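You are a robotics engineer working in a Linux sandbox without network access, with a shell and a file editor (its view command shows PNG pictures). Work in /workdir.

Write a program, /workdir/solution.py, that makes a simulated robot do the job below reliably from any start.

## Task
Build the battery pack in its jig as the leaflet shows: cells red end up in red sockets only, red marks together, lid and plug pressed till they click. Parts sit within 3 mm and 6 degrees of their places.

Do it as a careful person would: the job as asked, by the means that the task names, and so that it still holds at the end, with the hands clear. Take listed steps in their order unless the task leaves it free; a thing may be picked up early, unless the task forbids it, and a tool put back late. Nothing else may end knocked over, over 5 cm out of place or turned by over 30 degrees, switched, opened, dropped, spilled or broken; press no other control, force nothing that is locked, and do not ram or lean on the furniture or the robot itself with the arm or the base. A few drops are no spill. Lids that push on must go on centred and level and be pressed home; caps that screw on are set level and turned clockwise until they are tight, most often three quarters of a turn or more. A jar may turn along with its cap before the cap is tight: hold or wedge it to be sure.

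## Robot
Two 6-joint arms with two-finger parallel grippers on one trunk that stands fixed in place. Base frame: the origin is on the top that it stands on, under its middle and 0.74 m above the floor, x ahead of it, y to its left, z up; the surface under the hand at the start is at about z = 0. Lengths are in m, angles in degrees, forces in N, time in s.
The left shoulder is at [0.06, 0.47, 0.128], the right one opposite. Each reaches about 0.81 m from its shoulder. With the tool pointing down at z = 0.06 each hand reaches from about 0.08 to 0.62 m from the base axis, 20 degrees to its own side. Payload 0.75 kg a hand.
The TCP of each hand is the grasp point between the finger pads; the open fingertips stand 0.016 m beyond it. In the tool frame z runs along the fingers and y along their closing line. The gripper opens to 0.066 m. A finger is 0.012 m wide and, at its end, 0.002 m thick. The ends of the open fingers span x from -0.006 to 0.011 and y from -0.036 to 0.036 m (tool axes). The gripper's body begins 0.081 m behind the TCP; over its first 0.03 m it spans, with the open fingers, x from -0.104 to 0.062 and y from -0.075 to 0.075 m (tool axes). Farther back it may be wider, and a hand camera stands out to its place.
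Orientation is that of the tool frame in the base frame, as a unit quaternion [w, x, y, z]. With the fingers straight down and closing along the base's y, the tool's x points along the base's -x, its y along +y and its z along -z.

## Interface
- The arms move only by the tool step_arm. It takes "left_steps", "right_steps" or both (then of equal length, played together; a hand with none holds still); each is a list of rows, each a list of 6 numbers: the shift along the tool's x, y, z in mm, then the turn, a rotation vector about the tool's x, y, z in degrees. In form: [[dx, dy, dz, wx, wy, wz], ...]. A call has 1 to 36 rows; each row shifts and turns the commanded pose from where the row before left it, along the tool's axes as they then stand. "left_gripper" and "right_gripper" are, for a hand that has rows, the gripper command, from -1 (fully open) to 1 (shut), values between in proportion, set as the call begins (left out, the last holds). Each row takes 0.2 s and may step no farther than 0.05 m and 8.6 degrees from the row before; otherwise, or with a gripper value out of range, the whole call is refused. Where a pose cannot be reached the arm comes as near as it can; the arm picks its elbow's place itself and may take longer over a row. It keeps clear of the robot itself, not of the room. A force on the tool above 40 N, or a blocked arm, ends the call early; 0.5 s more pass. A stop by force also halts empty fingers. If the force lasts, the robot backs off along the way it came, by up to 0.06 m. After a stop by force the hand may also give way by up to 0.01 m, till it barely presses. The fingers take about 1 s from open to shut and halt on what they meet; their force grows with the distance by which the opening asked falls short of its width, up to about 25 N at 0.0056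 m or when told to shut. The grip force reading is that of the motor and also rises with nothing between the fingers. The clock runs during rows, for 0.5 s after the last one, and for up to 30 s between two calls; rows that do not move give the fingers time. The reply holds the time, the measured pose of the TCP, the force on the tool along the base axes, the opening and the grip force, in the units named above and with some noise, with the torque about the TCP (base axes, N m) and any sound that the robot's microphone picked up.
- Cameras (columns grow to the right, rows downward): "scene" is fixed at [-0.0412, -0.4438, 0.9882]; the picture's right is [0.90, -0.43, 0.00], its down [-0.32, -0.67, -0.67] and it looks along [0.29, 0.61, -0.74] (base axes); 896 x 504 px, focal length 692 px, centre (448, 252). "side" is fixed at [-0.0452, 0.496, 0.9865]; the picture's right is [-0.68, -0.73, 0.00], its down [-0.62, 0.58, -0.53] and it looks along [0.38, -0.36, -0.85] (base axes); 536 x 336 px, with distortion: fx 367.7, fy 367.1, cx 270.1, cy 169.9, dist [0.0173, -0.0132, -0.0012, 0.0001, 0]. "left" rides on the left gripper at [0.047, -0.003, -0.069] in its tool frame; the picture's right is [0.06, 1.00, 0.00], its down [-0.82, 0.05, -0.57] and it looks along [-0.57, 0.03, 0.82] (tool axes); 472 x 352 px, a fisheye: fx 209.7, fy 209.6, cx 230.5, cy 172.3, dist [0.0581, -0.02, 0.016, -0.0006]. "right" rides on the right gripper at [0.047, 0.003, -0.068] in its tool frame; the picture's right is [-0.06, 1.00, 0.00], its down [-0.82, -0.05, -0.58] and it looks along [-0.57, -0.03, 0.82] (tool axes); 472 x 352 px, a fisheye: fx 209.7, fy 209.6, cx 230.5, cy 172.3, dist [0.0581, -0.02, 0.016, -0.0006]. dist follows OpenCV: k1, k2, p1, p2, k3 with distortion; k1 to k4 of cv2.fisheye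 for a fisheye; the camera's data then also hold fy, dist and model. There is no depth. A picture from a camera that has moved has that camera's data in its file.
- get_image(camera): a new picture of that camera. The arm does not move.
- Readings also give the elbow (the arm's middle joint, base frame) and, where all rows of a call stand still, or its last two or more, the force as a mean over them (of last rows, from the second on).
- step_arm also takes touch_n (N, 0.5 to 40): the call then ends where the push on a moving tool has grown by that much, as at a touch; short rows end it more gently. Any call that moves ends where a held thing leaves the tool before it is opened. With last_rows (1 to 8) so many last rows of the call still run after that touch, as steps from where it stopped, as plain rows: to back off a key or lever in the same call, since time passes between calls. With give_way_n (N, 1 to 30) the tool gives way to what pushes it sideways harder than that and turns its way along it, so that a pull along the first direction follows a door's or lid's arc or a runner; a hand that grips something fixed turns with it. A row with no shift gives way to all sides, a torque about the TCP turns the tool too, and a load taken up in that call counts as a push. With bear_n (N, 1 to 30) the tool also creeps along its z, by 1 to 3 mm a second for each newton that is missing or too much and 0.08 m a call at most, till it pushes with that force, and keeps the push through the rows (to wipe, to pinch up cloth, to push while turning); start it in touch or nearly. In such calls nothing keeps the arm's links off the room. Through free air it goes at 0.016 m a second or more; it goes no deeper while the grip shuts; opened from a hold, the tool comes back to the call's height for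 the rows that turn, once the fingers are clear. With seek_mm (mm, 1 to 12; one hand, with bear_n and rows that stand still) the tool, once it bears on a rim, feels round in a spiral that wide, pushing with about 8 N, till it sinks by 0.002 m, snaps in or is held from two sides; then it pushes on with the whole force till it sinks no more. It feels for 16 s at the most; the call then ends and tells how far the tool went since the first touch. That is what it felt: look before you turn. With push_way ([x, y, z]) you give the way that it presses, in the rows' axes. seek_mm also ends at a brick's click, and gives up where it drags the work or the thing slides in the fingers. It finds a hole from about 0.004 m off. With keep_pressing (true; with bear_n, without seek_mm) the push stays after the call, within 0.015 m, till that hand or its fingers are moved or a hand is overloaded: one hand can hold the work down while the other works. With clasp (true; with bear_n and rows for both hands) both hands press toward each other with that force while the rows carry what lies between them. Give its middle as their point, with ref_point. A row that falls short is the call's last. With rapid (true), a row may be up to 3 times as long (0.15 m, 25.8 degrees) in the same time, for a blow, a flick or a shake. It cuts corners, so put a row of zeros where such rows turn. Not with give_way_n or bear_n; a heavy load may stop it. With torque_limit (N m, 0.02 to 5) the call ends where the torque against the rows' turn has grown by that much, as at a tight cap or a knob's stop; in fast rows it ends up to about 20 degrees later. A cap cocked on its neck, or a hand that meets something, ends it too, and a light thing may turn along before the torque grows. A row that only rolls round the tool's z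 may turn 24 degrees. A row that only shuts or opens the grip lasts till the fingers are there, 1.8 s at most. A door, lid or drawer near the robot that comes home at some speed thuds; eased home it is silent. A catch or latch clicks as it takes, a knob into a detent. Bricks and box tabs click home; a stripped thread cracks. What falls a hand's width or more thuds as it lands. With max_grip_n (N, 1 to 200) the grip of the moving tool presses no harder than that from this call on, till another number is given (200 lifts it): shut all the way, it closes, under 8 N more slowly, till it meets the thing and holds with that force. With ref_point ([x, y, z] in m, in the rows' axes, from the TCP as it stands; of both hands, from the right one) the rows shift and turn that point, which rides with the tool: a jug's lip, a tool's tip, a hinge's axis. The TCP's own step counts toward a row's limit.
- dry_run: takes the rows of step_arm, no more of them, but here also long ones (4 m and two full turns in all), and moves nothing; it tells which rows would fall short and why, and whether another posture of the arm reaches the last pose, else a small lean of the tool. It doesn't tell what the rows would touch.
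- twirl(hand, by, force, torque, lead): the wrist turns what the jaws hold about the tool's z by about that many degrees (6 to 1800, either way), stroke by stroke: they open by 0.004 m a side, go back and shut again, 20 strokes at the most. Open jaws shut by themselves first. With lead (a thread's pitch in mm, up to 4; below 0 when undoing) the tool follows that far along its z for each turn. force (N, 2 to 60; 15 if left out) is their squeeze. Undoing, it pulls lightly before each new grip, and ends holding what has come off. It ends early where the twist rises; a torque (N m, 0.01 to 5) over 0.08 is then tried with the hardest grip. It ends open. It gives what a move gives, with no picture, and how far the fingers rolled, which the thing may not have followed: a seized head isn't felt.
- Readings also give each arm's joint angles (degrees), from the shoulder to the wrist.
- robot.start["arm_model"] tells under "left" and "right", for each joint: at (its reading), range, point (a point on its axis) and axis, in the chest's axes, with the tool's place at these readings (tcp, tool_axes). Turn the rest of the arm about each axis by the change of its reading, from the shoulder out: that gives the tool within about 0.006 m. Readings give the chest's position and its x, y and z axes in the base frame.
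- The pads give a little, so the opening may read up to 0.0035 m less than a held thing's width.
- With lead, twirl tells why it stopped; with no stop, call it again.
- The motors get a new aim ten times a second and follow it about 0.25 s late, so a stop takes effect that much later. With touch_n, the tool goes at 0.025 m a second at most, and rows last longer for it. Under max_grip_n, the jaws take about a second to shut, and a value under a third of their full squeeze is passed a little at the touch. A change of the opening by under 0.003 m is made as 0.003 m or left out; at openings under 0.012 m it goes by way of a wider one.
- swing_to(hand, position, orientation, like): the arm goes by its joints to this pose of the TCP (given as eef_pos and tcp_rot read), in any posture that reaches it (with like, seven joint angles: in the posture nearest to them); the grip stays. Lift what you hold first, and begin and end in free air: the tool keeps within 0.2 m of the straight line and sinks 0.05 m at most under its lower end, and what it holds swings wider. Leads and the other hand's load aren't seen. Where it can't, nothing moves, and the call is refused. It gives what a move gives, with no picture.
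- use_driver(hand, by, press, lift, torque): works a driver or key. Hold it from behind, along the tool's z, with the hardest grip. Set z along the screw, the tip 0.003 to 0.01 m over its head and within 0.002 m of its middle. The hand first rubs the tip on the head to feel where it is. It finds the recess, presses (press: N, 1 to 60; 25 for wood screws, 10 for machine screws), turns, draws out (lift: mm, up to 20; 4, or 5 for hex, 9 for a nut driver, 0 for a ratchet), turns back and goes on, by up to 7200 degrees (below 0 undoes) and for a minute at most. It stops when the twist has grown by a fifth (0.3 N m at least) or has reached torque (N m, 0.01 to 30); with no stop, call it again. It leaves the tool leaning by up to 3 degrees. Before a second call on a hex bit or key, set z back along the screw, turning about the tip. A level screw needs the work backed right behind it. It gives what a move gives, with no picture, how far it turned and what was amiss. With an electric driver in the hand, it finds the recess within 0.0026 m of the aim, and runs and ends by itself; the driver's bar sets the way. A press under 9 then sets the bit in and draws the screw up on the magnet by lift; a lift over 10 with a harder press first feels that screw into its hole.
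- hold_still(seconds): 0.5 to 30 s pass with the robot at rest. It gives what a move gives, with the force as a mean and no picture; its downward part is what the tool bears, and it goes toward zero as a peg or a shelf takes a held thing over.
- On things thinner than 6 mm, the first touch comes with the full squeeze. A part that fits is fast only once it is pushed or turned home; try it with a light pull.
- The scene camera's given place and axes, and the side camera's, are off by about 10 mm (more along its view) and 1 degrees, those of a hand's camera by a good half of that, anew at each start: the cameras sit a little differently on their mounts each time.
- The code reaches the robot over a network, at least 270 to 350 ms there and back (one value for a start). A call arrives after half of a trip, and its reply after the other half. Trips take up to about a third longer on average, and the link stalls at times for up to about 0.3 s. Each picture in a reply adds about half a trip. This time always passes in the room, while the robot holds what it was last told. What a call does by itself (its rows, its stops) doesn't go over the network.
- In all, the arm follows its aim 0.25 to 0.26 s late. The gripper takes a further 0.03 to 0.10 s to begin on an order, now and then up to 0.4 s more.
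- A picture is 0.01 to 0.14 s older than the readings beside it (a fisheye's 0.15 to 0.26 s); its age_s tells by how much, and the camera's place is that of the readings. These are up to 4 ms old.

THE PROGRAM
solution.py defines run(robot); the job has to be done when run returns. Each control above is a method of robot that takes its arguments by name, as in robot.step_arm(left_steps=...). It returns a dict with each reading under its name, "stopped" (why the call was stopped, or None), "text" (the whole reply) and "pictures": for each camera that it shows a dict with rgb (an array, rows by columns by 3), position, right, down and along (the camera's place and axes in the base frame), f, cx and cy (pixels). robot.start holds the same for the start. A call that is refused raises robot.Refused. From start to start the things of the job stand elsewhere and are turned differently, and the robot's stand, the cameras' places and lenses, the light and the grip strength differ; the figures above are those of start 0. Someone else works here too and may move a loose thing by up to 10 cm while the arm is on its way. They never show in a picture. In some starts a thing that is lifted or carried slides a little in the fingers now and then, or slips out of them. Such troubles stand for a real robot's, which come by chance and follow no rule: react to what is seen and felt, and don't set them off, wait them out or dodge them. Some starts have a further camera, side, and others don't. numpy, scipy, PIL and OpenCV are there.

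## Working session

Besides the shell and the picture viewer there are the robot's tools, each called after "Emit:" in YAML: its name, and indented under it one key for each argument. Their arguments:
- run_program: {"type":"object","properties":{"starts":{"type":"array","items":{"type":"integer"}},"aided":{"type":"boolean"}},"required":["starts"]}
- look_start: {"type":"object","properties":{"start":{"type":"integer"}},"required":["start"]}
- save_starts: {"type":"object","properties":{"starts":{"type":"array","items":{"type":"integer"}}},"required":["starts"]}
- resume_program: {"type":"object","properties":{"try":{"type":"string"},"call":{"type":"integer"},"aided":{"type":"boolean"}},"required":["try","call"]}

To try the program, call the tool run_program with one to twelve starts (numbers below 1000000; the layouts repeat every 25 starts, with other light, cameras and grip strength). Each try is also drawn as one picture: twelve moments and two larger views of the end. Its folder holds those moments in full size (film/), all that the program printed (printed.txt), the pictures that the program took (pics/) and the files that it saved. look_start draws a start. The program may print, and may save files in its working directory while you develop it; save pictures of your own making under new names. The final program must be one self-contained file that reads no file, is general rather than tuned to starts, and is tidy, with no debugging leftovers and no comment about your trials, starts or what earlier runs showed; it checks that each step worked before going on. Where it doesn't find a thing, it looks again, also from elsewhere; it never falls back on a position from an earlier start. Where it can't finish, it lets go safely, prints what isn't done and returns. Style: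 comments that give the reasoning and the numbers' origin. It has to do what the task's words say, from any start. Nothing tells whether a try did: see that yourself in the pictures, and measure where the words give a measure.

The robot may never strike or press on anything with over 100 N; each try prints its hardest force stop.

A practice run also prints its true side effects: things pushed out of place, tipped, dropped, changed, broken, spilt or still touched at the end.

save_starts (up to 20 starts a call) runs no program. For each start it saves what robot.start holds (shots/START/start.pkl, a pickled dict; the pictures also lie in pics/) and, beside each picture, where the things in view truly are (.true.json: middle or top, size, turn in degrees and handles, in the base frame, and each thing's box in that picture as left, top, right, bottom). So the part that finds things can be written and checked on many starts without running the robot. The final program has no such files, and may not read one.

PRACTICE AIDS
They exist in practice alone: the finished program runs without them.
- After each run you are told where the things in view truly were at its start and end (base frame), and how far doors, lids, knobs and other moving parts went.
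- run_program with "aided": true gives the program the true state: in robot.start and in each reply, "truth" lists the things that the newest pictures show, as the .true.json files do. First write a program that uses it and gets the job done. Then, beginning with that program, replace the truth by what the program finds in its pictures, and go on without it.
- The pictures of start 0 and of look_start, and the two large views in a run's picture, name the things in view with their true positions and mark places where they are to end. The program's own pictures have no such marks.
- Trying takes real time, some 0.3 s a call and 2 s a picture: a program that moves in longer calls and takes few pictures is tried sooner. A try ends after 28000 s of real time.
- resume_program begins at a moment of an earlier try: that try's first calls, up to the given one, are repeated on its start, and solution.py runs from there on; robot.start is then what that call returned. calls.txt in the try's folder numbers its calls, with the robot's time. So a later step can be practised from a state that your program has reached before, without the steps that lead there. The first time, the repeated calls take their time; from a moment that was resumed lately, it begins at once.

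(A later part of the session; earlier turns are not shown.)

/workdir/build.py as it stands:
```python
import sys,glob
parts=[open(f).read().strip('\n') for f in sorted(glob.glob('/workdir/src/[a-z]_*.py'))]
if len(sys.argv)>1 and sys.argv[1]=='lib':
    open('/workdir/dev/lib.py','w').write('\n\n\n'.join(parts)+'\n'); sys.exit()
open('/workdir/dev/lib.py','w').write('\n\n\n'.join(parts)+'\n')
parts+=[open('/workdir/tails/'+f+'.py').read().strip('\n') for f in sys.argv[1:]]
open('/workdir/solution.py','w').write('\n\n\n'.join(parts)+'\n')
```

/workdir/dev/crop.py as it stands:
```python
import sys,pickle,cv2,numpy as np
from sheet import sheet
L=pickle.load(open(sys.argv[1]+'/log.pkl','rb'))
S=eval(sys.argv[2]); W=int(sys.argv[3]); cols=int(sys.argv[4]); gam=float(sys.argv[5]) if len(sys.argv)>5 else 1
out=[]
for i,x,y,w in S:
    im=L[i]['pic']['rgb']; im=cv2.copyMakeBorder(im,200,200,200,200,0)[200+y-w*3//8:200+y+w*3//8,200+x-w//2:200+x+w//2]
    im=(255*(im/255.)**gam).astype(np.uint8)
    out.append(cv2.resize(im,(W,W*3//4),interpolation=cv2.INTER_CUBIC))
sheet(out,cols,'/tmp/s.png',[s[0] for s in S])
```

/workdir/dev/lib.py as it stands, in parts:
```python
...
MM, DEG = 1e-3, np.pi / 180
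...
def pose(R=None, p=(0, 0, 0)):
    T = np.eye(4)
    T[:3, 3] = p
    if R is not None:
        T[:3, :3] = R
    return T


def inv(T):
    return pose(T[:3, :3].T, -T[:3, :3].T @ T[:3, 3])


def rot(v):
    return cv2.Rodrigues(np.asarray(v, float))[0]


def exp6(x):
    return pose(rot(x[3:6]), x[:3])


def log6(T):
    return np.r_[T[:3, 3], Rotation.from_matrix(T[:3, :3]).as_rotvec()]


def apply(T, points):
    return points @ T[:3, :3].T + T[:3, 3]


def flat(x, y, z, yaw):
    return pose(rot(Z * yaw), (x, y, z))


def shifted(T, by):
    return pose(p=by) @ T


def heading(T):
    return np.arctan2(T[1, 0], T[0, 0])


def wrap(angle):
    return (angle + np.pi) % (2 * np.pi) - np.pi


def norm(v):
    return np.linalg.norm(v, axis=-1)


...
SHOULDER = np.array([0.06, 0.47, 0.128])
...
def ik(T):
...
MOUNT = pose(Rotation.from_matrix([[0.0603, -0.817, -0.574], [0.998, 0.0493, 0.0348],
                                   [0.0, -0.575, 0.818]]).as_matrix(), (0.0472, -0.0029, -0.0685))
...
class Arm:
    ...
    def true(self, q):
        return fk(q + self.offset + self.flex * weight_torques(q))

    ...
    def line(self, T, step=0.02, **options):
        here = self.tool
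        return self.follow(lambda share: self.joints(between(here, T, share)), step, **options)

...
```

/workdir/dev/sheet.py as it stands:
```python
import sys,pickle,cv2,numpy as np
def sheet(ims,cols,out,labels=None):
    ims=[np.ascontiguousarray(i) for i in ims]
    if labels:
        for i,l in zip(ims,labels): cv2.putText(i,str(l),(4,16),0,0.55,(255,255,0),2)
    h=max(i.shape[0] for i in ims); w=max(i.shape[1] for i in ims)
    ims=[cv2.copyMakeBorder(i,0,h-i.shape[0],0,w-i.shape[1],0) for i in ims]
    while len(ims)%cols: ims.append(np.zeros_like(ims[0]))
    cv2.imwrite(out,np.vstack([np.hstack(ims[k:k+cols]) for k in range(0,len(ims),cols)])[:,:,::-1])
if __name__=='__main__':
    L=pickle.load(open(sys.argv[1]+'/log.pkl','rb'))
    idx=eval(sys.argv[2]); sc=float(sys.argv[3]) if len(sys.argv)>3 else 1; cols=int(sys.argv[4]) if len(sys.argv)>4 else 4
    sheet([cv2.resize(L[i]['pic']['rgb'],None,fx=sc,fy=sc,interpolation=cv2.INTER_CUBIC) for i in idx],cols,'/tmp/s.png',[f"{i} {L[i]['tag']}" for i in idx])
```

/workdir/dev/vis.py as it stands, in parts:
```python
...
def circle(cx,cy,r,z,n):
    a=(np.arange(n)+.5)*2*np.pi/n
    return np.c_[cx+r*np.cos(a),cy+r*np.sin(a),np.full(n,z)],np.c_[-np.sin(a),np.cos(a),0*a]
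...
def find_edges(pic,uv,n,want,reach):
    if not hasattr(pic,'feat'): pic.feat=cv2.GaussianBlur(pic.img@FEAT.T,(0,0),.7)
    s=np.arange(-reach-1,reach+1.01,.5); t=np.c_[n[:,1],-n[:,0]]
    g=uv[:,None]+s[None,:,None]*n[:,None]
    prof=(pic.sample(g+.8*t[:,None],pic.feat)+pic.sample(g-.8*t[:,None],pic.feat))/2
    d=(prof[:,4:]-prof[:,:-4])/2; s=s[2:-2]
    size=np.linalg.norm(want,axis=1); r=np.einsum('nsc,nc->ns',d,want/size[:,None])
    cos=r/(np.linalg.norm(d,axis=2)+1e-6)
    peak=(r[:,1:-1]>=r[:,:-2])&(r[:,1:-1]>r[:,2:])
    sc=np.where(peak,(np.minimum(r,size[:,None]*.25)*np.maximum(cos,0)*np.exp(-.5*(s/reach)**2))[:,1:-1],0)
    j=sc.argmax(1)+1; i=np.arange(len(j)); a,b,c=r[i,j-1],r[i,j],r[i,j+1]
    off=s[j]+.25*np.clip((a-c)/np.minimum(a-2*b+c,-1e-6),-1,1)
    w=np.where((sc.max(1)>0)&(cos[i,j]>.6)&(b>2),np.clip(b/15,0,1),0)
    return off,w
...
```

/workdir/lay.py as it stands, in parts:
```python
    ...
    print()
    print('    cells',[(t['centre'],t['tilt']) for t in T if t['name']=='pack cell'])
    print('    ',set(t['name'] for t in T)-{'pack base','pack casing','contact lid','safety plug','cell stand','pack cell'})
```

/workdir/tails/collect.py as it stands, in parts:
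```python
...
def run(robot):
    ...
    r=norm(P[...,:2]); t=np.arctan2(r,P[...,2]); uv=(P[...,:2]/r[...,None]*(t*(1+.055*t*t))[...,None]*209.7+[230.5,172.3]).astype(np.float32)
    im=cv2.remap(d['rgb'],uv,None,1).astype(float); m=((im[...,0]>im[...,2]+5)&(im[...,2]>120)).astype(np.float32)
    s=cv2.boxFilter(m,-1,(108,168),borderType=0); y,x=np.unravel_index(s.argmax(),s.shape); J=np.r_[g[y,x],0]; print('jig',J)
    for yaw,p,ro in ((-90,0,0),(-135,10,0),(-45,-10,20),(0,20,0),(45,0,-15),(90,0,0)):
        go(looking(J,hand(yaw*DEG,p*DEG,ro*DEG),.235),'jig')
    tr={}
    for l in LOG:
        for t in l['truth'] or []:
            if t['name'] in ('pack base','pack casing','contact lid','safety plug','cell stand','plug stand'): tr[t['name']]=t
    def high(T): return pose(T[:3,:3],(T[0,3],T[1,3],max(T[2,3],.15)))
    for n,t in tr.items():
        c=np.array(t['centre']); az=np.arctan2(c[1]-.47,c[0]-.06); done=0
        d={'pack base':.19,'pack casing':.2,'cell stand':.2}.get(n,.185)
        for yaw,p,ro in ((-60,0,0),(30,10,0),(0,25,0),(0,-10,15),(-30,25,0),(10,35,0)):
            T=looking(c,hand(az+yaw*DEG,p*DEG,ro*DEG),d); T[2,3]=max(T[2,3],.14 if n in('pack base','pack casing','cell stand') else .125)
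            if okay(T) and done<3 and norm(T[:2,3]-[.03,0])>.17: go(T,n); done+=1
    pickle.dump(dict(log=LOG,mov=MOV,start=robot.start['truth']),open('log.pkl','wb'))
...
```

View /tmp/s.png

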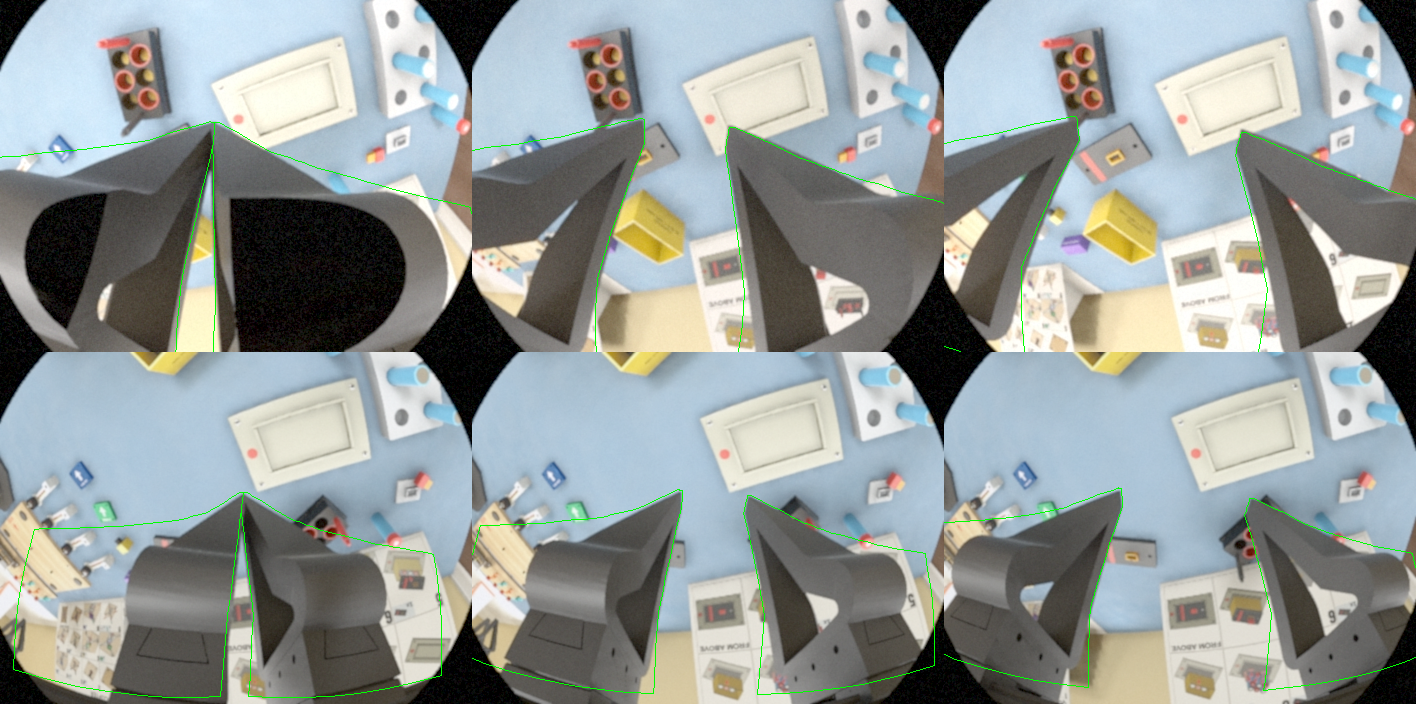

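```bash
cd /workdir/src && cat > c_view.py <<'EOF'
# ---------------------------------------------------------------- pictures of the hand camera

# Finger edges in mm in the tool frame, y counted outward from the pad; fitted to pictures.
FINGER_EDGES = [((14.86, 15.0, -15), (8.84, 1.74, 15), 24), ((8.5, 0.1, 21.1), (-1.5, 0.1, 12.3), 0),
                ((5, 0.1, 18.03), (-5, 0.1, 9.24), 6), ((-1.54, 0.1, 14), (-19.18, 5.04, -35), 30)]
FINGER_OUTLINE = np.array([(-2, 0, 15.5), (8.5, 0, 15.5), (8.8, 1.8, 15.5), (14.9, 15, -15), (17, 24, -24),
                           (17, 45, -30), (17, 150, -35), (-60, 150, -75), (-60, 6, -62), (-19.2, 5, -35),
                           (-2, 0, 15.5)]) * MM
# Brightness, red against green, yellow against blue: edges are sought in these three.
CONTRAST = np.array([[0.2, 0.2, 0.2], [0.8, -0.8, 0], [0.4, 0.4, -0.8]], np.float32)


def ramp(value, zero, one):
    return np.clip((value - zero) / (one - zero), 0, 1)


class View:
    """A picture with the joint readings it was taken at, so that it follows a later calibration."""

    def __init__(self, data, arm):
        self.arm, self.q, self.opening = arm, arm.q.copy(), arm.opening
        self.rgb = data["rgb"].astype(np.float32)
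        self.focal = np.array([data["f"], data["fy"]])
        self.centre = np.array([data["cx"], data["cy"]])
        self.lens = data["dist"]
        self.contrast = cv2.GaussianBlur(self.rgb @ CONTRAST.T, (0, 0), 0.7)
        self.update()

    def update(self):
        self.camera = self.arm.true(self.q) @ self.arm.mount
        clear = np.zeros(self.rgb.shape[:2], np.uint8)
        cv2.circle(clear, tuple(self.centre.round().astype(int).tolist()), 232, 1, -1)
        rim = np.vstack([np.linspace(a, b, 10) for a, b in zip(FINGER_OUTLINE, FINGER_OUTLINE[1:])])
        for side in (-1, 1):
            points = (rim + Y * self.opening / 2) * [1, side, 1]
            outline = self.project(apply(inv(self.arm.mount), points))
            cv2.fillPoly(clear, [outline.round().astype(np.int32)], 0)
        clear[310:] = 0
        self.clear = cv2.erode(clear, np.ones((7, 7)), borderValue=0).astype(np.float32)

    def distort(self, angle):
        k, a = self.lens, angle * angle
        return angle * (1 + a * (k[0] + a * (k[1] + a * (k[2] + a * k[3]))))

    def project(self, points):
        off_axis = np.hypot(points[..., 0], points[..., 1]) + 1e-12
        radius = self.distort(np.minimum(np.arctan2(off_axis, points[..., 2]), 1.5))
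        return points[..., :2] * (radius / off_axis)[..., None] * self.focal + self.centre

    def pixels(self, points):
        return self.project(apply(inv(self.camera), points))

    def rays(self, pixels):
        xy = (pixels - self.centre) / self.focal
        radius, table = norm(xy) + 1e-12, np.linspace(0, 1.5, 200)
        angle = np.interp(radius, self.distort(table), table)
        return np.concatenate([xy * (np.sin(angle) / radius)[..., None], np.cos(angle)[..., None]], -1)


def sample(image, pixels):
    grid = pixels.reshape(-1, pixels.shape[-2], 2).astype(np.float32)
    values = cv2.remap(image, grid, None, cv2.INTER_LINEAR, borderMode=cv2.BORDER_REPLICATE)
    return values.reshape(pixels.shape[:-1] + image.shape[2:])


def table_colour(views):
    """The blue mat fills most of the picture above the fingers; it serves as the white balance."""
    pixels = np.vstack([view.rgb[:110:3, 60:410:3].reshape(-1, 3) for view in views])
    return np.median(pixels[pixels[:, 2] > pixels[:, 0] + 15], axis=0)


def tints(view, table):
    """How well each pixel fits each colour, from its ratios to the mat's colour."""
    r, g, b = np.log((cv2.GaussianBlur(view.rgb, (0, 0), 0.6) + 8) / (table + 8)).transpose(2, 0, 1)
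    warm, yellow = r - g, g - b
    plain = ramp(warm, 0.5, 0.35) * ramp(yellow, 0.55, 0.4)
    return {"red": ramp(warm, 0.45, 0.7) * ramp(yellow, 0.8, 0.55),
            "yellow": ramp(yellow, 0.55, 0.8) * ramp(warm, 0.9, 0.7),
            "cyan": ramp(warm, -0.08, -0.2),
            "pale": plain * ramp(warm + yellow, 0.08, 0.18) * ramp(g, -0.35, -0.15),
            "dark": plain * ramp(warm + yellow, 0.05, 0.18) * ramp(g, -0.05, -0.3),
            "mat": ramp(np.abs(warm), 0.14, 0.08) * ramp(np.abs(yellow), 0.14, 0.08) * ramp(g, -1.2, -0.9)}


# ---------------------------------------------------------------- solid models and their edges

# Rough colours: only the direction of the change across an edge is used.
PAINT = dict(mat=(120, 152, 175), cream=(215, 213, 185), red=(235, 80, 70), dark=(70, 66, 62),
             black=(30, 26, 18), maroon=(140, 40, 20), yellow=(225, 190, 50), orange=(235, 170, 50),
             cyan=(70, 150, 190), steel=(200, 200, 200), white=(210, 210, 210), grey=(105, 100, 95))


def box(x, y, bottom, top, half_x, half_y, paint):
    return False, (x, y, (bottom + top) / 2), (half_x, half_y, (top - bottom) / 2), paint


def rod(x, y, bottom, top, radius, paint):
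    return True, (x, y, (bottom + top) / 2), (radius, radius, (top - bottom) / 2), paint


def walls(half_x, half_y, thick, bottom, top, paint):
    return [box(s * (half_x - thick / 2), 0, bottom, top, thick / 2, half_y, paint) for s in (1, -1)] + \
           [box(0, s * (half_y - thick / 2), bottom, top, half_x - thick, thick / 2, paint) for s in (1, -1)]


def segment(a, b, count):
    a, b = np.array(a, float), np.array(b, float)
    return np.linspace(a, b, count + 2)[1:-1], np.tile((b - a) / norm(b - a), (count, 1))


class Shape:
    """Upright boxes and rods (given in mm), with a point on every millimetre of their edges."""

    def __init__(self, solids):
        self.round = np.array([s[0] for s in solids])
        self.centre, self.half = (np.array([s[k] for s in solids], float) * MM for k in (1, 2))
        self.paint = np.array([PAINT[s[3]] for s in solids], float)
        edges = [(index, *edge) for index in range(len(solids)) for edge in self.edges_of(index)]
        self.points, self.tangents = (np.vstack([e[k] for e in edges]) for k in (1, 2))
        self.owner, self.flank = (np.concatenate([np.full(len(e[1]), e[k]) for e in edges]) for k in (0, 3))

    def edges_of(self, index):
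        centre, half = self.centre[index], self.half[index]
        count = np.maximum(2, 2 * half / MM).astype(int)
        corners = np.array([(1, -1), (1, 1), (-1, 1), (-1, -1), (1, -1)])
        printed = half[2] < 0.2 * MM
        for level in (1,) if printed else (1, -1):
            if self.round[index]:
                a = np.linspace(0, 2 * np.pi, 3 * count[0], endpoint=False)
                yield (centre + half * np.c_[np.cos(a), np.sin(a), 0 * a + level],
                       np.c_[-np.sin(a), np.cos(a), 0 * a], 0)
            else:
                for k in range(4):
                    ends = [centre + half * [*corner, level] for corner in corners[k:k + 2]]
                    yield *segment(*ends, count[1 - k % 2]), 0
        if not printed:
            for corner, flank in zip(corners, (1, -1) if self.round[index] else (0, 0, 0, 0)):
                yield *segment(centre + half * [*corner, -1], centre + half * [*corner, 1], count[2]), flank

    def seen_from(self, eye):
        """The edge points, those on a rod's flanks moved to its outline as seen from the eye."""
        points, on = self.points.copy(), self.flank != 0
        centre, radius = self.centre[self.owner[on], :2], self.half[self.owner[on], 0]
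        way = eye[:2] - centre
        a = np.arctan2(way[:, 1], way[:, 0]) + self.flank[on] * np.arccos(np.minimum(radius / norm(way), 0.999))
        points[on, :2] = centre + radius[:, None] * np.c_[np.cos(a), np.sin(a)]
        return points

    def trace(self, eye, rays):
        """Distance, solid and face (2 is top or bottom) of each ray's first hit."""
        origin, rays = eye - self.centre, np.where(np.abs(rays) < 1e-9, 1e-9, rays)[:, None]
        a, b = (-self.half - origin) / rays, (self.half - origin) / rays
        near, far = np.minimum(a, b), np.maximum(a, b)
        level, along = (rays[..., :2] ** 2).sum(-1), (rays[..., :2] * origin[:, :2]).sum(-1)
        square = along ** 2 - level * ((origin[:, :2] ** 2).sum(-1) - self.half[:, 0] ** 2)
        root = np.sqrt(np.maximum(square, 0))
        near[:, self.round, :2] = np.where(square > 0, (-along - root) / level, 9)[:, self.round, None]
        far[:, self.round, :2] = ((root - along) / level)[:, self.round, None]
        enter = near.max(-1)
        enter = np.where((enter < far.min(-1)) & (enter > 0), enter, np.inf)
        each, solid = np.arange(len(enter)), enter.argmin(1)
        return enter[each, solid], solid, near[each, solid].argmax(-1)


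def render(scene, rays):
    """Depth and colour along the rays, and which solid of the scene's first shape each one meets."""
    depth, owner = np.full(len(rays), np.inf), np.full(len(rays), -1)
    colour = np.tile(np.array(PAINT["mat"], float), (len(rays), 1))
    for k, (shape, T) in enumerate(scene):
        distance, solid, face = shape.trace(inv(T)[:3, 3], rays @ T[:3, :3])
        hit = distance < depth
        depth[hit], owner[hit] = distance[hit], solid[hit] if k == 0 else -1
        colour[hit] = (shape.paint[solid] * np.where(face == 2, 1, 0.6)[:, None])[hit]
    return depth, colour, owner


def visible_edges(view, shape, T, others, spacing=2.5):
    """The model's edge points that show in the view: point, pixel, normal and expected contrast."""
    T = inv(view.camera) @ T
    points = shape.seen_from(inv(T)[:3, 3])
    seen = apply(T, points)
    pixels = view.project(seen)
    tangent = view.project(apply(T, points + shape.tangents * MM)) - pixels
    length = norm(tangent) + 1e-9
    spaced = np.diff(np.floor(np.cumsum(length) / spacing), prepend=0) > 0
    k = np.flatnonzero(spaced & (sample(view.clear, pixels) > 0.9) & (seen[:, 2] > 0.005))
    normal = np.c_[-tangent[k, 1], tangent[k, 0]] / length[k, None]
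    scene = [(shape, T)] + [(other, inv(view.camera) @ U) for other, U in others]
    beside = np.vstack([pixels[k] - 0.15 * normal, pixels[k] + 0.15 * normal])
    depth, colour, owner = (a.reshape(2, len(k), *a.shape[1:]) for a in render(scene, view.rays(beside)))
    distance, own = norm(seen[k]), owner == shape.owner[k]
    outline = (own[0] != own[1]) & (own | (depth > distance)).all(0)
    corner = own.any(0) & (depth.max(0) > distance - 0.6 * MM) & (depth.min(0) > distance - 3 * MM)
    contrast = (colour[1] - colour[0]) @ CONTRAST.T
    good = np.where(shape.flank[k] != 0, outline, corner) & (norm(contrast) > 12)
    return points[k][good], pixels[k][good], normal[good], contrast[good]


def find_edges(image, pixels, normal, contrast, reach):
    """Offset along each normal to the best step of the expected kind, and a weight for it."""
    steps = np.arange(-reach - 1, reach + 1.01, 0.5)
    grid = pixels[:, None] + steps[:, None] * normal[:, None]
    aside = 0.8 * normal[:, None, ::-1] * [1, -1]
    profile = sample(image, grid + aside) + sample(image, grid - aside)
    slope, steps, size = (profile[:, 4:] - profile[:, :-4]) / 4, steps[2:-2], norm(contrast)[:, None]
    rise = np.einsum("nsc,nc->ns", slope, contrast / size)
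    likeness = rise / (norm(slope) + 1e-6)
    score = np.minimum(rise, size / 4) * np.maximum(likeness, 0) * np.exp(-0.5 * (steps / reach) ** 2)
    score = score[:, 1:-1] * ((rise[:, 1:-1] >= rise[:, :-2]) & (rise[:, 1:-1] > rise[:, 2:]))
    each, best = np.arange(len(score)), score.argmax(1) + 1
    a, b, c = (rise[each, best + k] for k in (-1, 0, 1))
    offset = steps[best] + 0.25 * np.clip((a - c) / np.minimum(a - 2 * b + c, -1e-6), -1, 1)
    return offset, ramp(b, 0, 15) * ((score.max(1) > 0) & (likeness[each, best] > 0.6) & (b > 2))


def edge_slopes(view, T, points, normal):
    """Pixels that each edge point moves along its normal for a small motion of its body."""
    seen = apply(T, points)
    here = view.project(seen)
    slope = np.stack([((view.project(seen + axis * 1e-6) - here) * normal).sum(1) * 1e6
                      for axis in np.eye(3)], 1) @ T[:3, :3]
    return np.c_[slope, np.cross(points, slope)]


class Fit:
    """A pose, the share of the model's edges that the pictures confirm, and its information matrix."""

    def __init__(self, T, quality=0.0, count=0, information=None):
        self.T, self.quality, self.count, self.information = T, quality, count, information


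def refine(measure, T, doubt, reaches):
    """Robust Gauss-Newton on edge offsets, looking for the edges in an ever narrower band."""
    start, prior = T, np.diag(np.array(doubt, float) ** -2)
    for reach in reaches:
        slopes, offset, weight = measure(T, reach)
        if len(offset) < 12:
            return Fit(start)
        step, moved = np.zeros(6), log6(inv(start) @ T)
        for round_ in range(5):
            scale = max(0.6, reach / (1 + round_) / 1.5)
            trust = weight / (1 + ((offset - slopes @ step) / scale) ** 2) ** 2 / max(1, scale) ** 2
            information = slopes.T @ (slopes * trust[:, None])
            step = np.linalg.solve(information + prior, slopes.T @ (trust * offset) - prior @ moved)
        T = T @ exp6(step)
    return Fit(T, np.mean((weight > 0) & (np.abs(offset - slopes @ step) < 1)), len(offset), information)


def track(shape, T, views, doubt, others=(), reaches=(8, 5, 3, 2, 2)):
    """Fit the shape's pose to the views; doubt is the first guess's spread in the shape's axes."""
    def measure(T, reach):
        found = [(np.zeros((0, 6)), np.zeros(0), np.zeros(0))]
        for view in views:
            points, pixels, normal, contrast = visible_edges(view, shape, T, others)
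            if len(points):
                found.append((edge_slopes(view, inv(view.camera) @ T, points, normal),
                              *find_edges(view.contrast, pixels, normal, contrast, reach)))
        return (np.concatenate(column) for column in zip(*found))
    return refine(measure, T, doubt, reaches)


def spread(shift_mm, lift_mm, tilt_deg, turn_deg):
    return np.r_[np.array([shift_mm, shift_mm, lift_mm]) * MM, np.array([tilt_deg, tilt_deg, turn_deg]) * DEG]
EOF
sed -i 's/ ((8.5, 0.1, 21.1), (-1.5, 0.1, 12.3), 0),$//' c_view.py
cat > d_parts.py <<'EOF'
# ---------------------------------------------------------------- the parts

JIG = Shape([box(0, 0, 0, 8, 84.5, 54.5, "cream"), rod(72, 0, 8, 8.2, 6.5, "red"),
             *walls(59.7, 35.3, 5, 8, 16.5, "cream")])
EOF
cat > e_find.py <<'EOF'
# ---------------------------------------------------------------- finding things

GRID = 2 * MM


def patch(half_x, half_y, step, x=0):
    xs, ys = (np.linspace(-h, h, max(1, round(2 * h / step) + 1)) for h in (half_x, half_y))
    return np.array([(x + a, b) for a in xs for b in ys])


def frame(half_x, half_y, step):
    points = patch(half_x, half_y, step)
    return points[(np.abs(points) >= [half_x, half_y]).any(1)]


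def ring(radius, count, x=0, y=0):
    a = np.arange(count) * 2 * np.pi / count
    return np.c_[x + radius * np.cos(a), y + radius * np.sin(a)]


class Chart:
    """The views' tints, laid on level planes and averaged: they agree only where a surface truly is."""

    def __init__(self, views, table, low, high):
        self.views, self.low = views, np.array(low)
        self.tints = [tints(view, table) for view in views]
        self.places = np.stack(np.meshgrid(*(np.arange(a, b, GRID) for a, b in zip(low, high)), indexing="ij"), -1)
        self.planes, self.maps = {}, {}

    def plane(self, height):
        if height not in self.planes:
            points = np.dstack([self.places, np.full(self.places.shape[:2], height * MM)])
            self.planes[height] = []
            for view in self.views:
                pixels, way = view.pixels(points).astype(np.float32), view.camera[:3, 3] - points
                steepness = np.maximum(way[..., 2] / norm(way), 0)
                self.planes[height].append((pixels, sample(view.clear, pixels) * steepness ** 6))
        return self.planes[height]

    def seen(self, height):
        return sum(weight for _, weight in self.plane(height))

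    def map(self, tint, height):
        if (tint, height) not in self.maps:
            total = sum(sample(sum(shades[name] for name in tint.split()), pixels) * weight
                        for shades, (pixels, weight) in zip(self.tints, self.plane(height)))
            self.maps[tint, height] = np.minimum(total / (self.seen(height) + 0.005), 1).astype(np.float32)
        return self.maps[tint, height]

    def search(self, pattern, yaws, count, apart):
        """The best places for a pattern of (tint, height, weight, points), as (score, x, y, yaw)."""
        rows, columns = self.places.shape[:2]
        margin = 60
        padded = [np.pad(self.map(tint, height), margin) for tint, height, _, _ in pattern]
        scores = np.zeros((len(yaws), rows, columns), np.float32)
        for score, yaw in zip(scores, yaws):
            for plane, (_, _, weight, points) in zip(padded, pattern):
                cells = np.round(points @ rot(Z * yaw)[:2, :2].T * MM / GRID).astype(int) + margin
                score += weight / len(points) * sum(plane[i:i + rows, j:j + columns] for i, j in cells)
        best, turn, found = scores.max(0), scores.argmax(0), []
        for _ in range(count):
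            at = np.unravel_index(best.argmax(), best.shape)
            found.append((float(best[at]), *self.places[at], yaws[turn[at]]))
            best[norm(self.places - self.places[at]) < apart] = -9
        return found


def turns(step, span=360):
    return np.arange(0, span, step) * DEG


JIG_PATTERN = [("pale", 8, 0.8, frame(78, 48, 20)), ("pale", 8, -0.6, frame(93, 63, 25)),
               ("red", 8, 0.2, ring(3, 4, 72))]
BENCH = (0.02, -0.2), (0.66, 0.56)


# ---------------------------------------------------------------- calibration

def fit_fingers(views):
    """Where the open fingers lie before the camera. Their edges stay put in a mean of many pictures."""
    view, image = views[0], np.mean([v.contrast for v in views], axis=0)
    lines = [(segment(*(np.array(ends) * MM + Y * view.opening / 2) * [1, side, 1], count), side)
             for side in (-1, 1) for *ends, count in FINGER_EDGES]
    points = np.vstack([line[0] for line, _ in lines])
    tangents = np.vstack([line[1] * side for line, side in lines])
    brighter = np.tile([60.0, 0, 0], (len(points), 1))

    def edges(T):
        pixels = view.project(apply(T, points))
        along = view.project(apply(T, points + tangents * MM)) - pixels
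        return pixels, along[:, ::-1] * [1, -1] / norm(along)[:, None]

    def sharpness(T):
        pixels, normal = edges(T)
        return np.minimum(sample(image, pixels + 3 * normal) - sample(image, pixels - 3 * normal), 30)[:, 0].sum()

    def measure(T, reach):
        pixels, normal = edges(T)
        return edge_slopes(view, T, points, normal), *find_edges(image, pixels, normal, brighter, reach)

    # The camera may sit 10 mm beside its nominal place and 20 mm before or behind it.
    shifts = [(x, y, z) for x in range(-10, 11, 2) for y in range(-10, 11, 2) for z in range(-20, 21, 4)]
    T = max((shifted(inv(MOUNT), np.array(shift) * MM) for shift in shifts), key=sharpness)
    return refine(measure, T, spread(10, 10, 2, 3), (10, 6, 4, 3, 2, 2))


def calibrate(arm, sightings, fingers, jig):
    """Solve for joint offsets, flex and camera mount so that all sightings show one and the same jig.

    The waist's offset only turns the whole scene and is left at zero. Returns the jig's pose
    and how far off each sighting remains.
    """
    scale = np.r_[0.05, 0.05, 0.3, [0.015] * 3, [0.03] * 3, 0.03, 0.03, 0.07, 0.05, 0.05, 0.01, 0.01, 0.05, 0.05, 0.02]
    floor = np.diag(spread(0.2, 0.2, 0.06, 0.06) ** 2)

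    def whiten(fit):
        return np.linalg.cholesky(np.linalg.inv(np.linalg.inv(fit.information + np.eye(6)) + floor)).T

    def errors(z):
        x = z * scale
        arm.mount, arm.offset, arm.flex = MOUNT @ exp6(x[3:9]), np.r_[0, x[9:14]], np.r_[0, x[14:18], 0]
        place = jig @ flat(x[0], x[1], 0, x[2])
        return place, [log6(inv(pose(fit.T[:3, :3], fit.T[:3, 3] * (1 + x[18]))) @ inv(arm.true(q) @ arm.mount) @ place)
                       for q, fit in sightings] + [log6(inv(fingers.T) @ inv(arm.mount))]

    weights = [whiten(fit) for _, fit in sightings] + [whiten(fingers)]
    best = least_squares(lambda z: np.r_[np.concatenate([w @ e for w, e in zip(weights, errors(z)[1])]), z],
                         np.zeros(len(scale)), loss="soft_l1", f_scale=2, max_nfev=30)
    place, left = errors(best.x)
    return place, np.array([norm(w @ e) for w, e in zip(weights, left)]), best.x * scale
EOF
cd ..; python build.py lib; cd dev; cat > t_cal.py <<'EOF'
from lib import *; import pickle,sys,time
from sheet import sheet
np.set_printoptions(precision=2,suppress=True,linewidth=190)
U=np.r_[[1e3]*3,[57.3]*3]
class R0:
    start=dict(left_tcp_rot=[0,0,1,0],left_eef_pos=[.3,.4,.2],left_opening=.066)
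def load(run):
    D=pickle.load(open(f'runs/{run}/log.pkl','rb')); arm=Arm(R0); V=[]
    for l in D['log']:
        d=l['pic']; arm.opening=l['opening']
        arm.q=ik(pose(Rotation.from_matrix(np.array([d['right'],d['down'],d['along']]).T).as_matrix(),d['position'])@inv(MOUNT))
        V.append(View(d,arm)); V[-1].tag=l['tag']
    return D,arm,V
def draw(view,items,sc=3,crop=None,gam=1):
    im=cv2.resize((255*(view.rgb/255)**gam).astype(np.uint8),None,fx=sc,fy=sc,interpolation=cv2.INTER_CUBIC); allp=[]
    for it in items:
        sh,T=it[:2]; P,px,n,c=visible_edges(view,sh,T,it[2] if len(it)>2 else ())
        if not len(P): continue
        off,w=find_edges(view.contrast,px,n,c,2); allp.append(px)
        for p,o,ww in zip(px,off,w): cv2.circle(im,tuple(np.round(((p+.5)*sc-.5)*8).astype(int)),8,(0,255,0) if ww>0 and abs(o)<1 else (255,0,255),-1,cv2.LINE_AA,3)
    if crop:
        c=((np.vstack(allp).min(0)+np.vstack(allp).max(0))/2*sc).astype(int) if allp else (600,200); im=cv2.copyMakeBorder(im,crop,crop,crop,crop,0)[c[1]+crop//2+crop//8:c[1]+crop*3//2-crop//8,c[0]+crop//2:c[0]+crop*3//2]
    return im
def sight(view,jig,doubt,reaches):
    f=track(JIG,jig,[view],doubt,reaches=reaches); f.T=inv(view.camera)@f.T; return f
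def hunt(view,table,low,high):
    s,x,y,yaw=Chart([view],table,low,high).search(JIG_PATTERN,turns(10),1,.05)[0]
    return s,flat(x,y,0,yaw)
def boot(run,verbose=True):
    D,arm,V=load(run); t0=time.time(); S=V[:9]; table=table_colour(S)
    fg=fit_fingers(S); arm.mount=inv(fg.T)
    for v in V: v.update()
    H=[hunt(v,table,(.12,.05),(.55,.4)) for v in V[:15]]
    F=[sight(v,T,spread(15,15,4,6),(12,8,5,3,2,2)) for v,(s,T) in zip(V,H)]
    if verbose: print(run,'fing',round(fg.quality,2),log6(inv(MOUNT)@inv(fg.T))*U,'\n  s',np.array([h[0] for h in H]),'\n  q',np.array([f.quality for f in F]))
    ok=[i for i in range(15) if H[i][0]>.55 and F[i].quality>.55 and F[i].count>150]
    T=H[max(ok,key=lambda i:H[i][0])][1]
    jig,res,x=calibrate(arm,[(V[i].q,F[i]) for i in ok],fg,T)
    for v in V: v.update()
    F=[sight(v,jig,spread(3,3,1,1),(5,3,2,2)) for v in V]; ok=[i for i,f in enumerate(F) if f.quality>.55 and f.count>150]
    jig,res,x=calibrate(arm,[(V[i].q,F[i]) for i in ok],fg,jig)
    for v in V: v.update()
    if verbose: print('  n',len(ok),'res',res.round(0).astype(int),'\n  mount',x[3:9]*U,'off',x[9:14]/DEG,'flex',x[14:18]/DEG,'scale',round(x[18]*100,2),'jig',jig[:2,3]*1e3,round(heading(jig)/DEG,1),'t',round(time.time()-t0,1))
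    return D,arm,V,jig,table
RUNS=['009_start%d'%s for s in (2,5,6,7,9,11,12,15,19,39)]+['008_start21']
if __name__=='__main__':
    out={}
    for run in RUNS:
        D,arm,V,jig,table=boot(run); out[run]=(arm.mount,arm.offset,arm.flex,jig,table)
    pickle.dump(out,open('/tmp/cal.pkl','wb'))
EOF
python t_cal.py
```

```text
009_start2 fing 0.07 [-10.03  -8.56  22.43   0.69  -0.14  -0.39] 
  s [0.41 0.82 0.38 0.26 0.89 0.83 0.45 0.67 0.24 0.8  0.73 0.73 0.7  0.89 0.68] 
  q [0.34 0.86 0.04 0.07 0.89 0.91 0.2  0.98 0.14 0.71 0.93 0.84 0.99 0.88 0.73]
  n 18 res [ 2  2  1  1  1  3  2  2  1  1  3  3  1  1  2  1  1  1 15] 
  mount [ 20.48   7.36  14.61   0.04 -12.28  17.52] off [  0.04   0.28   0.37  -0.42 -24.3 ] flex [ 0.   -0.09 -0.11  0.06] scale 0.21 jig [361.76 215.95] -89.9 t 3.2
009_start5 fing 0.07 [-3.21 -0.07 25.46  0.29  0.02  1.2 ] 
  s [0.28 0.56 0.52 0.36 0.93 0.72 0.44 0.79 0.41 0.81 0.86 0.81 0.93 0.79 0.73] 
  q [0.11 0.58 0.71 0.9  0.89 0.95 0.37 0.97 0.99 0.83 0.85 0.85 0.99 0.81 0.91]
  n 18 res [ 1  1  2  2  1  2  2  2  1  1  2  1  2  1  2  1  2  1 55] 
  mount [ 4.19 -5.62  1.41 -0.27 -2.75  2.56] off [-0.04  0.34 -0.07  0.74 -2.59] flex [ 0.02 -0.11 -0.02  0.21] scale 0.01 jig [357.51 215.01] -90.0 t 2.4
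009_start6 fing 0.09 [-4.95  7.47 20.86  0.09  0.37 -0.49] 
  s [0.35 0.62 0.58 0.37 0.95 0.88 0.42 0.56 0.41 0.96 0.95 0.86 0.98 0.92 0.93] 
  q [0.08 0.87 0.71 0.05 0.84 0.88 0.14 0.95 1.   0.86 0.86 0.85 0.99 0.83 0.81]
  n 19 res [ 1  1  1  1  1  2  2  3  1  1  2  2  2  2  2  2  2  1  2 60] 
  mount [ 0.63 -2.02  4.59 -0.2  -0.34  0.35] off [ 0.14 -0.31 -0.31  0.38 -3.53] flex [ 0.01 -0.03  0.27  0.1 ] scale -0.13 jig [360.48 213.64] -90.0 t 2.5
009_start7 fing 0.1 [  8.14  -9.59 -14.83   0.19  -0.03   0.27] 
  s [0.39 0.91 0.62 0.36 0.97 0.74 0.46 0.86 0.44 0.96 0.96 0.84 0.95 0.9  0.79] 
  q [0.12 0.92 0.73 0.07 0.83 1.   0.1  1.   0.99 0.94 0.8  0.83 0.97 0.86 0.9 ]
  n 17 res [ 2  1  1  2  1  1  2  1  2  2  1  2  2  2  2  2  1 11] 
  mount [-29.14   4.12   3.69  -0.21  15.75 -23.04] off [-0.02  0.26 -2.81  1.   28.31] flex [-0.   -0.03 -0.33 -0.15] scale 0.21 jig [351.73 208.85] -90.9 t 3.2
009_start9 fing 0.11 [-2.7   2.3  24.41 -0.23  0.02 -0.19] 
  s [0.37 0.54 0.38 0.27 0.54 0.64 0.48 0.72 0.27 0.52 0.58 0.62 0.81 0.5  0.51] 
  q [0.07 0.32 0.14 0.05 0.88 0.88 0.34 0.95 0.1  0.82 0.79 0.82 0.97 0.11 0.26]
  n 19 res [ 2  2  2  2  2  3  5  1  3  3  3  2  4  2  2  3  4  4  2 85] 
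  mount [-9.58 -2.43 -8.68 -0.26  2.91 -4.74] off [-0.9   1.44 -6.11 -1.17  4.52] flex [ 0.03 -0.42  0.6   1.03] scale 0.4 jig [306.8  201.65] -92.0 t 2.5
009_start11 fing 0.08 [  3.31  -5.77 -19.15  -0.08   0.08  -0.06] 
  s [0.75 0.41 0.6  0.47 0.71 0.76 0.54 0.66 0.3  0.99 0.95 0.82 0.9  0.91 0.83] 
  q [0.73 0.07 0.17 0.21 0.97 0.84 0.81 0.98 0.27 0.91 0.78 0.83 1.   0.82 0.82]
  n 19 res [ 1  1  2  1  1  1  2  2  2  2  1  1  1  2  2  2  1  2  2 42] 
  mount [ 2.31  5.73  1.86 -0.25  0.13 -0.3 ] off [-0.07  0.35 -1.42 -1.2  -1.95] flex [ 0.01 -0.15  0.14  0.3 ] scale 0.16 jig [263.29 212.12] -90.5 t 2.2
009_start12 fing 0.09 [-8.64 11.31 11.19  0.19  0.3   0.37] 
  s [0.35 0.47 0.5  0.27 0.85 0.79 0.46 0.57 0.36 0.87 0.77 0.76 0.8  0.84 0.79] 
  q [0.11 0.08 0.74 0.08 0.75 0.77 0.36 0.98 0.9  0.62 0.55 0.79 0.92 0.77 0.87]
  n 20 res [ 1  2  2  2  2  1  1  3  2  3  3  2  1  3  4  2  2  3  2  2 48] 
  mount [-2.15  2.21 -7.66 -0.31 -2.32  3.26] off [ 0.33 -0.15 -1.03  2.89 -4.64] flex [-0.01 -0.03 -0.23 -0.13] scale 0.62 jig [349.49 211.92] -90.3 t 2.4
009_start15 fing 0.08 [  6.9  -10.74 -18.66   0.11   0.02   0.14] 
  s [0.42 0.72 0.47 0.25 0.86 0.83 0.4  0.85 0.41 0.96 0.9  0.81 0.91 0.82 0.78] 
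  q [0.17 0.87 0.72 0.04 0.91 0.94 0.07 0.96 0.98 0.78 0.82 0.79 1.   0.83 0.73]
  n 19 res [ 1  2  1  2  2  3  3  1  2  2  2  2  3  4  2  2  1  2  2 40] 
  mount [ 0.3  -0.58 10.6  -0.82  1.09 -1.56] off [ 0.05 -0.2  -0.13  0.53 -1.84] flex [-0.02 -0.08  0.38  0.35] scale 0.26 jig [361.43 214.65] -90.1 t 2.3
009_start19 fing 0.11 [-0.77  0.79 24.22 -0.22 -0.09  0.19] 
  s [0.44 0.54 0.56 0.44 0.87 0.9  0.44 0.58 0.44 0.79 0.78 0.65 0.9  0.81 0.78] 
  q [0.09 0.92 0.72 0.98 0.85 0.9  0.17 0.96 0.89 0.73 0.78 0.88 0.99 0.8  0.87]
  n 19 res [ 1  3  1  3  3  2  2  5  4  2  2  3  3  4  1  1  2  2  3 73] 
  mount [11.73 -3.15 -4.55  0.53 -4.7   7.06] off [-0.37  0.01 -0.38  1.92 -9.25] flex [-0.01  0.03  0.58  0.18] scale 0.06 jig [352.11 214.33] -90.2 t 2.6
009_start39 fing 0.06 [-8.7   4.02 -9.15  0.06  0.31 -0.86] 
  s [0.51 0.48 0.38 0.46 0.81 0.63 0.62 0.75 0.27 0.87 0.79 0.82 0.79 0.76 0.83] 
  q [1.   0.18 0.22 0.09 1.   0.95 0.92 1.   0.05 0.78 0.83 0.88 1.   0.81 0.85]
  n 17 res [ 1  1  1  1  1  1  3  3  1  1  1  2  2  1  1  1  2 18] 
  mount [ 4.78 -5.3   4.83 -0.08 -1.02  1.19] off [-0.07  0.06  0.87  1.05  0.61] flex [ 0.01  0.02  0.09 -0.14] scale -0.02 jig [257.74 216.86] -89.7 t 2.4
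008_start21 fing 0.08 [-7.92  9.27 16.46  0.36 -0.13  0.28] 
  s [0.53 0.66 0.12 0.44 0.92 0.95 0.38 0.57 0.29 0.93 0.93 0.63 0.95 0.96 0.8 ] 
  q [0.12 0.89 0.47 0.93 0.85 0.93 0.38 0.95 0.13 0.83 0.76 0.88 0.97 0.88 0.89]
  n 18 res [ 1  2  2  1  2  4  1  1  2  2  2  2  2  1  2  1  2  2 47] 
  mount [-0.25 -0.71 -0.16 -0.01 -2.87  4.63] off [ 0.47 -0.64  2.22  3.08  0.65] flex [-0.02  0.01  0.27  0.  ] scale 0.17 jig [356.11 219.72] -89.2 t 3.0
```

```bash
cd /workdir; sed -i 's/line\[1\] \* side for/line[1] * -side for/' src/e_find.py; python build.py lib; cd dev; python t_cal.py | grep -v '^  [sq] '
```

```text
009_start2 fing 0.93 [ 6.44  2.47 11.79 -0.08  0.65 -0.44] 
  n 18 res [2 2 1 1 1 3 2 2 1 1 4 3 1 1 2 1 1 1 1] 
  mount [ 6.84  2.66 11.82 -0.01  0.34 -0.51] off [ 0.07  0.46  0.38 -0.34 -2.31] flex [ 0.   -0.15 -0.02  0.16] scale 0.21 jig [361.84 216.05] -89.8 t 2.5
009_start5 fing 0.95 [ 0.42 -6.12  0.94 -0.44 -0.33 -0.3 ] 
  n 18 res [1 2 2 2 1 1 2 2 1 1 2 1 2 1 2 1 2 1 1] 
  mount [ 1.27 -5.97  0.8  -0.38 -0.78 -0.28] off [ 0.15  0.36 -0.06  0.78  0.86] flex [ 0.01 -0.14 -0.13  0.1 ] scale 0.05 jig [357.65 215.  ] -90.0 t 2.7
009_start6 fing 0.95 [-0.31 -2.2   3.55 -0.37  0.27 -0.05] 
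  n 18 res [1 1 1 1 1 1 2 2 1 1 2 2 2 2 2 2 1 1 1] 
  mount [ 0.36 -1.99  3.52 -0.3  -0.07 -0.06] off [ 0.48 -0.48 -0.31  0.39 -3.05] flex [-0.01 -0.02  0.01 -0.16] scale -0.06 jig [360.68 213.54] -90.0 t 2.4
009_start7 fing 0.96 [-7.25 -3.34 -0.61 -0.1  -0.02 -0.09] 
  n 20 res [2 2 1 2 2 2 1 2 1 3 2 1 1 2 2 2 2 1 1 2 2] 
  mount [-6.42 -3.14 -0.9  -0.07 -0.36 -0.06] off [-0.25  0.38 -2.85  1.    0.3 ] flex [ 0.02 -0.04 -0.24 -0.02] scale 0.08 jig [351.26 208.84] -90.9 t 2.3
009_start9 fing 0.97 [ -5.93  -2.6  -11.16  -0.46   0.21  -0.2 ] 
  n 19 res [2 2 2 2 2 3 4 1 2 3 1 2 2 2 2 2 3 3 2 1] 
  mount [ -5.04  -2.48 -11.51  -0.38  -0.15  -0.16] off [-0.01  1.01 -6.14 -1.12 -1.  ] flex [-0.01 -0.4  -0.1   0.49] scale 0.46 jig [307.39 201.21] -92.0 t 2.5
009_start11 fing 0.94 [ 1.48  6.52  1.21 -0.22  0.29  0.1 ] 
  n 19 res [2 1 2 1 1 1 2 2 2 2 1 1 1 2 1 2 1 1 2 2] 
  mount [ 2.25  6.59  1.3  -0.16 -0.04  0.06] off [-0.04  0.09 -1.44 -1.37 -2.32] flex [ 0.01 -0.06 -0.06  0.04] scale 0.17 jig [263.2  211.96] -90.5 t 2.3
009_start12 fing 0.98 [-6.8   1.61 -7.62 -0.52  0.52 -0.29] 
  n 20 res [2 2 2 2 2 1 1 3 2 2 3 3 1 3 4 2 2 3 2 3 2] 
  mount [-5.89  1.98 -7.87 -0.42  0.17 -0.27] off [ 0.55 -0.14 -1.04  2.99 -0.33] flex [-0.02 -0.07 -0.28 -0.16] scale 0.67 jig [349.64 211.78] -90.3 t 2.4
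009_start15 fing 0.93 [ 0.97  0.09  8.9  -0.96  0.06  0.41] 
  n 19 res [2 2 1 2 2 3 3 1 2 2 2 2 3 4 2 2 2 1 2 2] 
  mount [ 1.7   0.32  9.2  -0.8  -0.22  0.39] off [ 0.35 -0.51 -0.16  0.39 -4.17] flex [-0.03 -0.01 -0.03 -0.05] scale 0.31 jig [361.53 214.29] -90.2 t 2.5
009_start19 fing 0.98 [ 2.7  -3.88 -6.86  0.37  0.68 -0.12] 
  n 18 res [2 3 1 2 2 1 2 4 3 2 2 2 3 4 1 1 1 2 2] 
  mount [ 3.97 -3.73 -6.89  0.45  0.18 -0.04] off [ 0.11 -0.17 -0.37  1.9  -0.66] flex [-0.04  0.04  0.16 -0.23] scale 0.16 jig [352.39 214.21] -90.2 t 2.3
009_start39 fing 0.94 [ 2.4  -5.84  4.44 -0.23  0.52 -0.57] 
  n 17 res [1 1 2 1 1 1 3 3 1 1 1 2 2 1 2 1 2 1] 
  mount [ 3.01 -5.64  4.59 -0.14  0.2  -0.55] off [0.04 0.15 0.87 1.08 2.73] flex [-0.   -0.02  0.06 -0.14] scale 0.01 jig [257.82 216.79] -89.7 t 2.3
008_start21 fing 0.96 [-5.67 -0.77 -0.27 -0.04  0.6   0.31] 
  n 18 res [1 2 2 1 2 3 1 1 2 2 2 2 3 2 2 1 2 2 2] 
  mount [-4.69 -0.69 -0.44 -0.06  0.16  0.34] off [ 0.61 -0.73  2.22  3.1   5.9 ] flex [-0.03  0.02  0.17 -0.1 ] scale 0.2 jig [356.18 219.61] -89.2 t 2.6
```

```bash
cd /workdir/dev; cat > dims.py <<'EOF'
from t_cal import *
from scipy.spatial import cKDTree
CAL=pickle.load(open('/tmp/cal.pkl','rb'))
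def ready(run):
    D,arm,V=load(run); arm.mount,arm.offset,arm.flex,jig,table=CAL[run]
    for v in V: v.update()
    tr={}
    for l in D['log']:
        for t in l['truth'] or []: tr[(t['name'],*t['centre'])]=t
    return list(tr.values()),arm,V,jig,table
def truthpose(t):
    c=t['centre']; T=flat(c[0],c[1],0,t['yaw']*DEG)
    if t['name']=='safety plug': return flat(*c,t['yaw']*DEG)@pose(rot(X*np.pi/2))
    if t['name']=='pack cell': return flat(c[0],c[1],c[2]-.035,0)
    return T
def align(run,tr,jig):
    # the waist offset turns my world about the shoulder
    a=wrap(heading(jig)+np.pi/2); return pose(p=SHOULDER)@flat(0,0,0,a)@pose(p=-SHOULDER)
def gather(name,runs=RUNS):
    out=[]
    for run in runs:
        tr,arm,V,jig,table=ready(run); A=align(run,tr,jig)
        for t in tr:
            if t['name']==name: out.append([run,A@truthpose(t),[v for v in V if v.tag==name],V,t])
    return out
def fitdims(maker,d,free,G,doubt,rounds=5):
    d={k:v+.0013 for k,v in d.items()}
    for rnd in range(rounds):
        sh=Shape(maker(d)); alts=[Shape(maker({**d,k:d[k]+1e-4})) for k in free]
        A=np.eye(len(free))*.05; b=np.zeros(len(free)); qs=[]; rs=[]; wide=rnd<rounds-3
        for g in G:
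            if not g[2]: continue
            f=track(sh,g[1],g[2],doubt,reaches=(6,4,3) if wide else (3,2)); g[1]=T=f.T; qs.append(f.quality); rows=[]
            for i,v in enumerate(g[2]):
                P,px,n,c=visible_edges(v,sh,T,())
                if len(P)<10: continue
                C=inv(v.camera)@T; eye=inv(C)[:3,3]; k=cKDTree(sh.seen_from(eye)).query(P)[1]; off,w=find_edges(v.contrast,px,n,c,4 if wide else 2)
                K=np.stack([((v.project(apply(C,a.seen_from(eye)[k]))-px)*n).sum(1)/1e-4 for a in alts],1)
                J=edge_slopes(v,C,P,n); JJ=np.zeros((len(P),6+2*len(g[2]))); JJ[:,:6]=J; JJ[:,6+2*i:8+2*i]=n
                rows.append((K,JJ,off,w/(1+(off/(2 if wide else .7))**2)**2))
            if not rows: continue
            K,J,off,w=(np.concatenate(c) for c in zip(*rows))
            Q=np.linalg.solve(J.T@(J*w[:,None])+np.diag(np.r_[np.array(doubt)**-2,np.full(J.shape[1]-6,30.)]),(J*w[:,None]).T); K2=K-J@(Q@K); o2=off-J@(Q@off)
            A+=K.T@(K2*w[:,None]); b+=K.T@(w*o2); rs.append(np.sqrt((w*o2**2).sum()/w.sum()))
        x=np.linalg.solve(A,b); sd=np.sqrt(np.diag(np.linalg.inv(A)))
        for k,dx in zip(free,x): d[k]+=float(np.clip(dx,-2,2))
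    print(' '.join(f'{k}={d[k]:.2f}({s:.2f})' for k,s in zip(free,sd)),'| q',np.round(qs,2),'rms',np.round(np.mean(rs),2))
    return d
def show(sh,G,pick,sc=4,crop=620,cols=3,gam=.7,raw=False):
    ims=[]
    for i,j in pick:
        if j<len(G[i][2]): ims.append(draw(G[i][2][j],[(sh,G[i][1])],sc,crop,gam))
    sheet(ims,cols,'/tmp/s.png')
EOF
python crop.py runs/005_start0 "[(13,235,100,170),(14,235,110,170),(16,235,100,200),(17,235,100,220),(15,235,100,200),(12,235,100,150)]" 640 3 0.55
```

```text
(no output)
```

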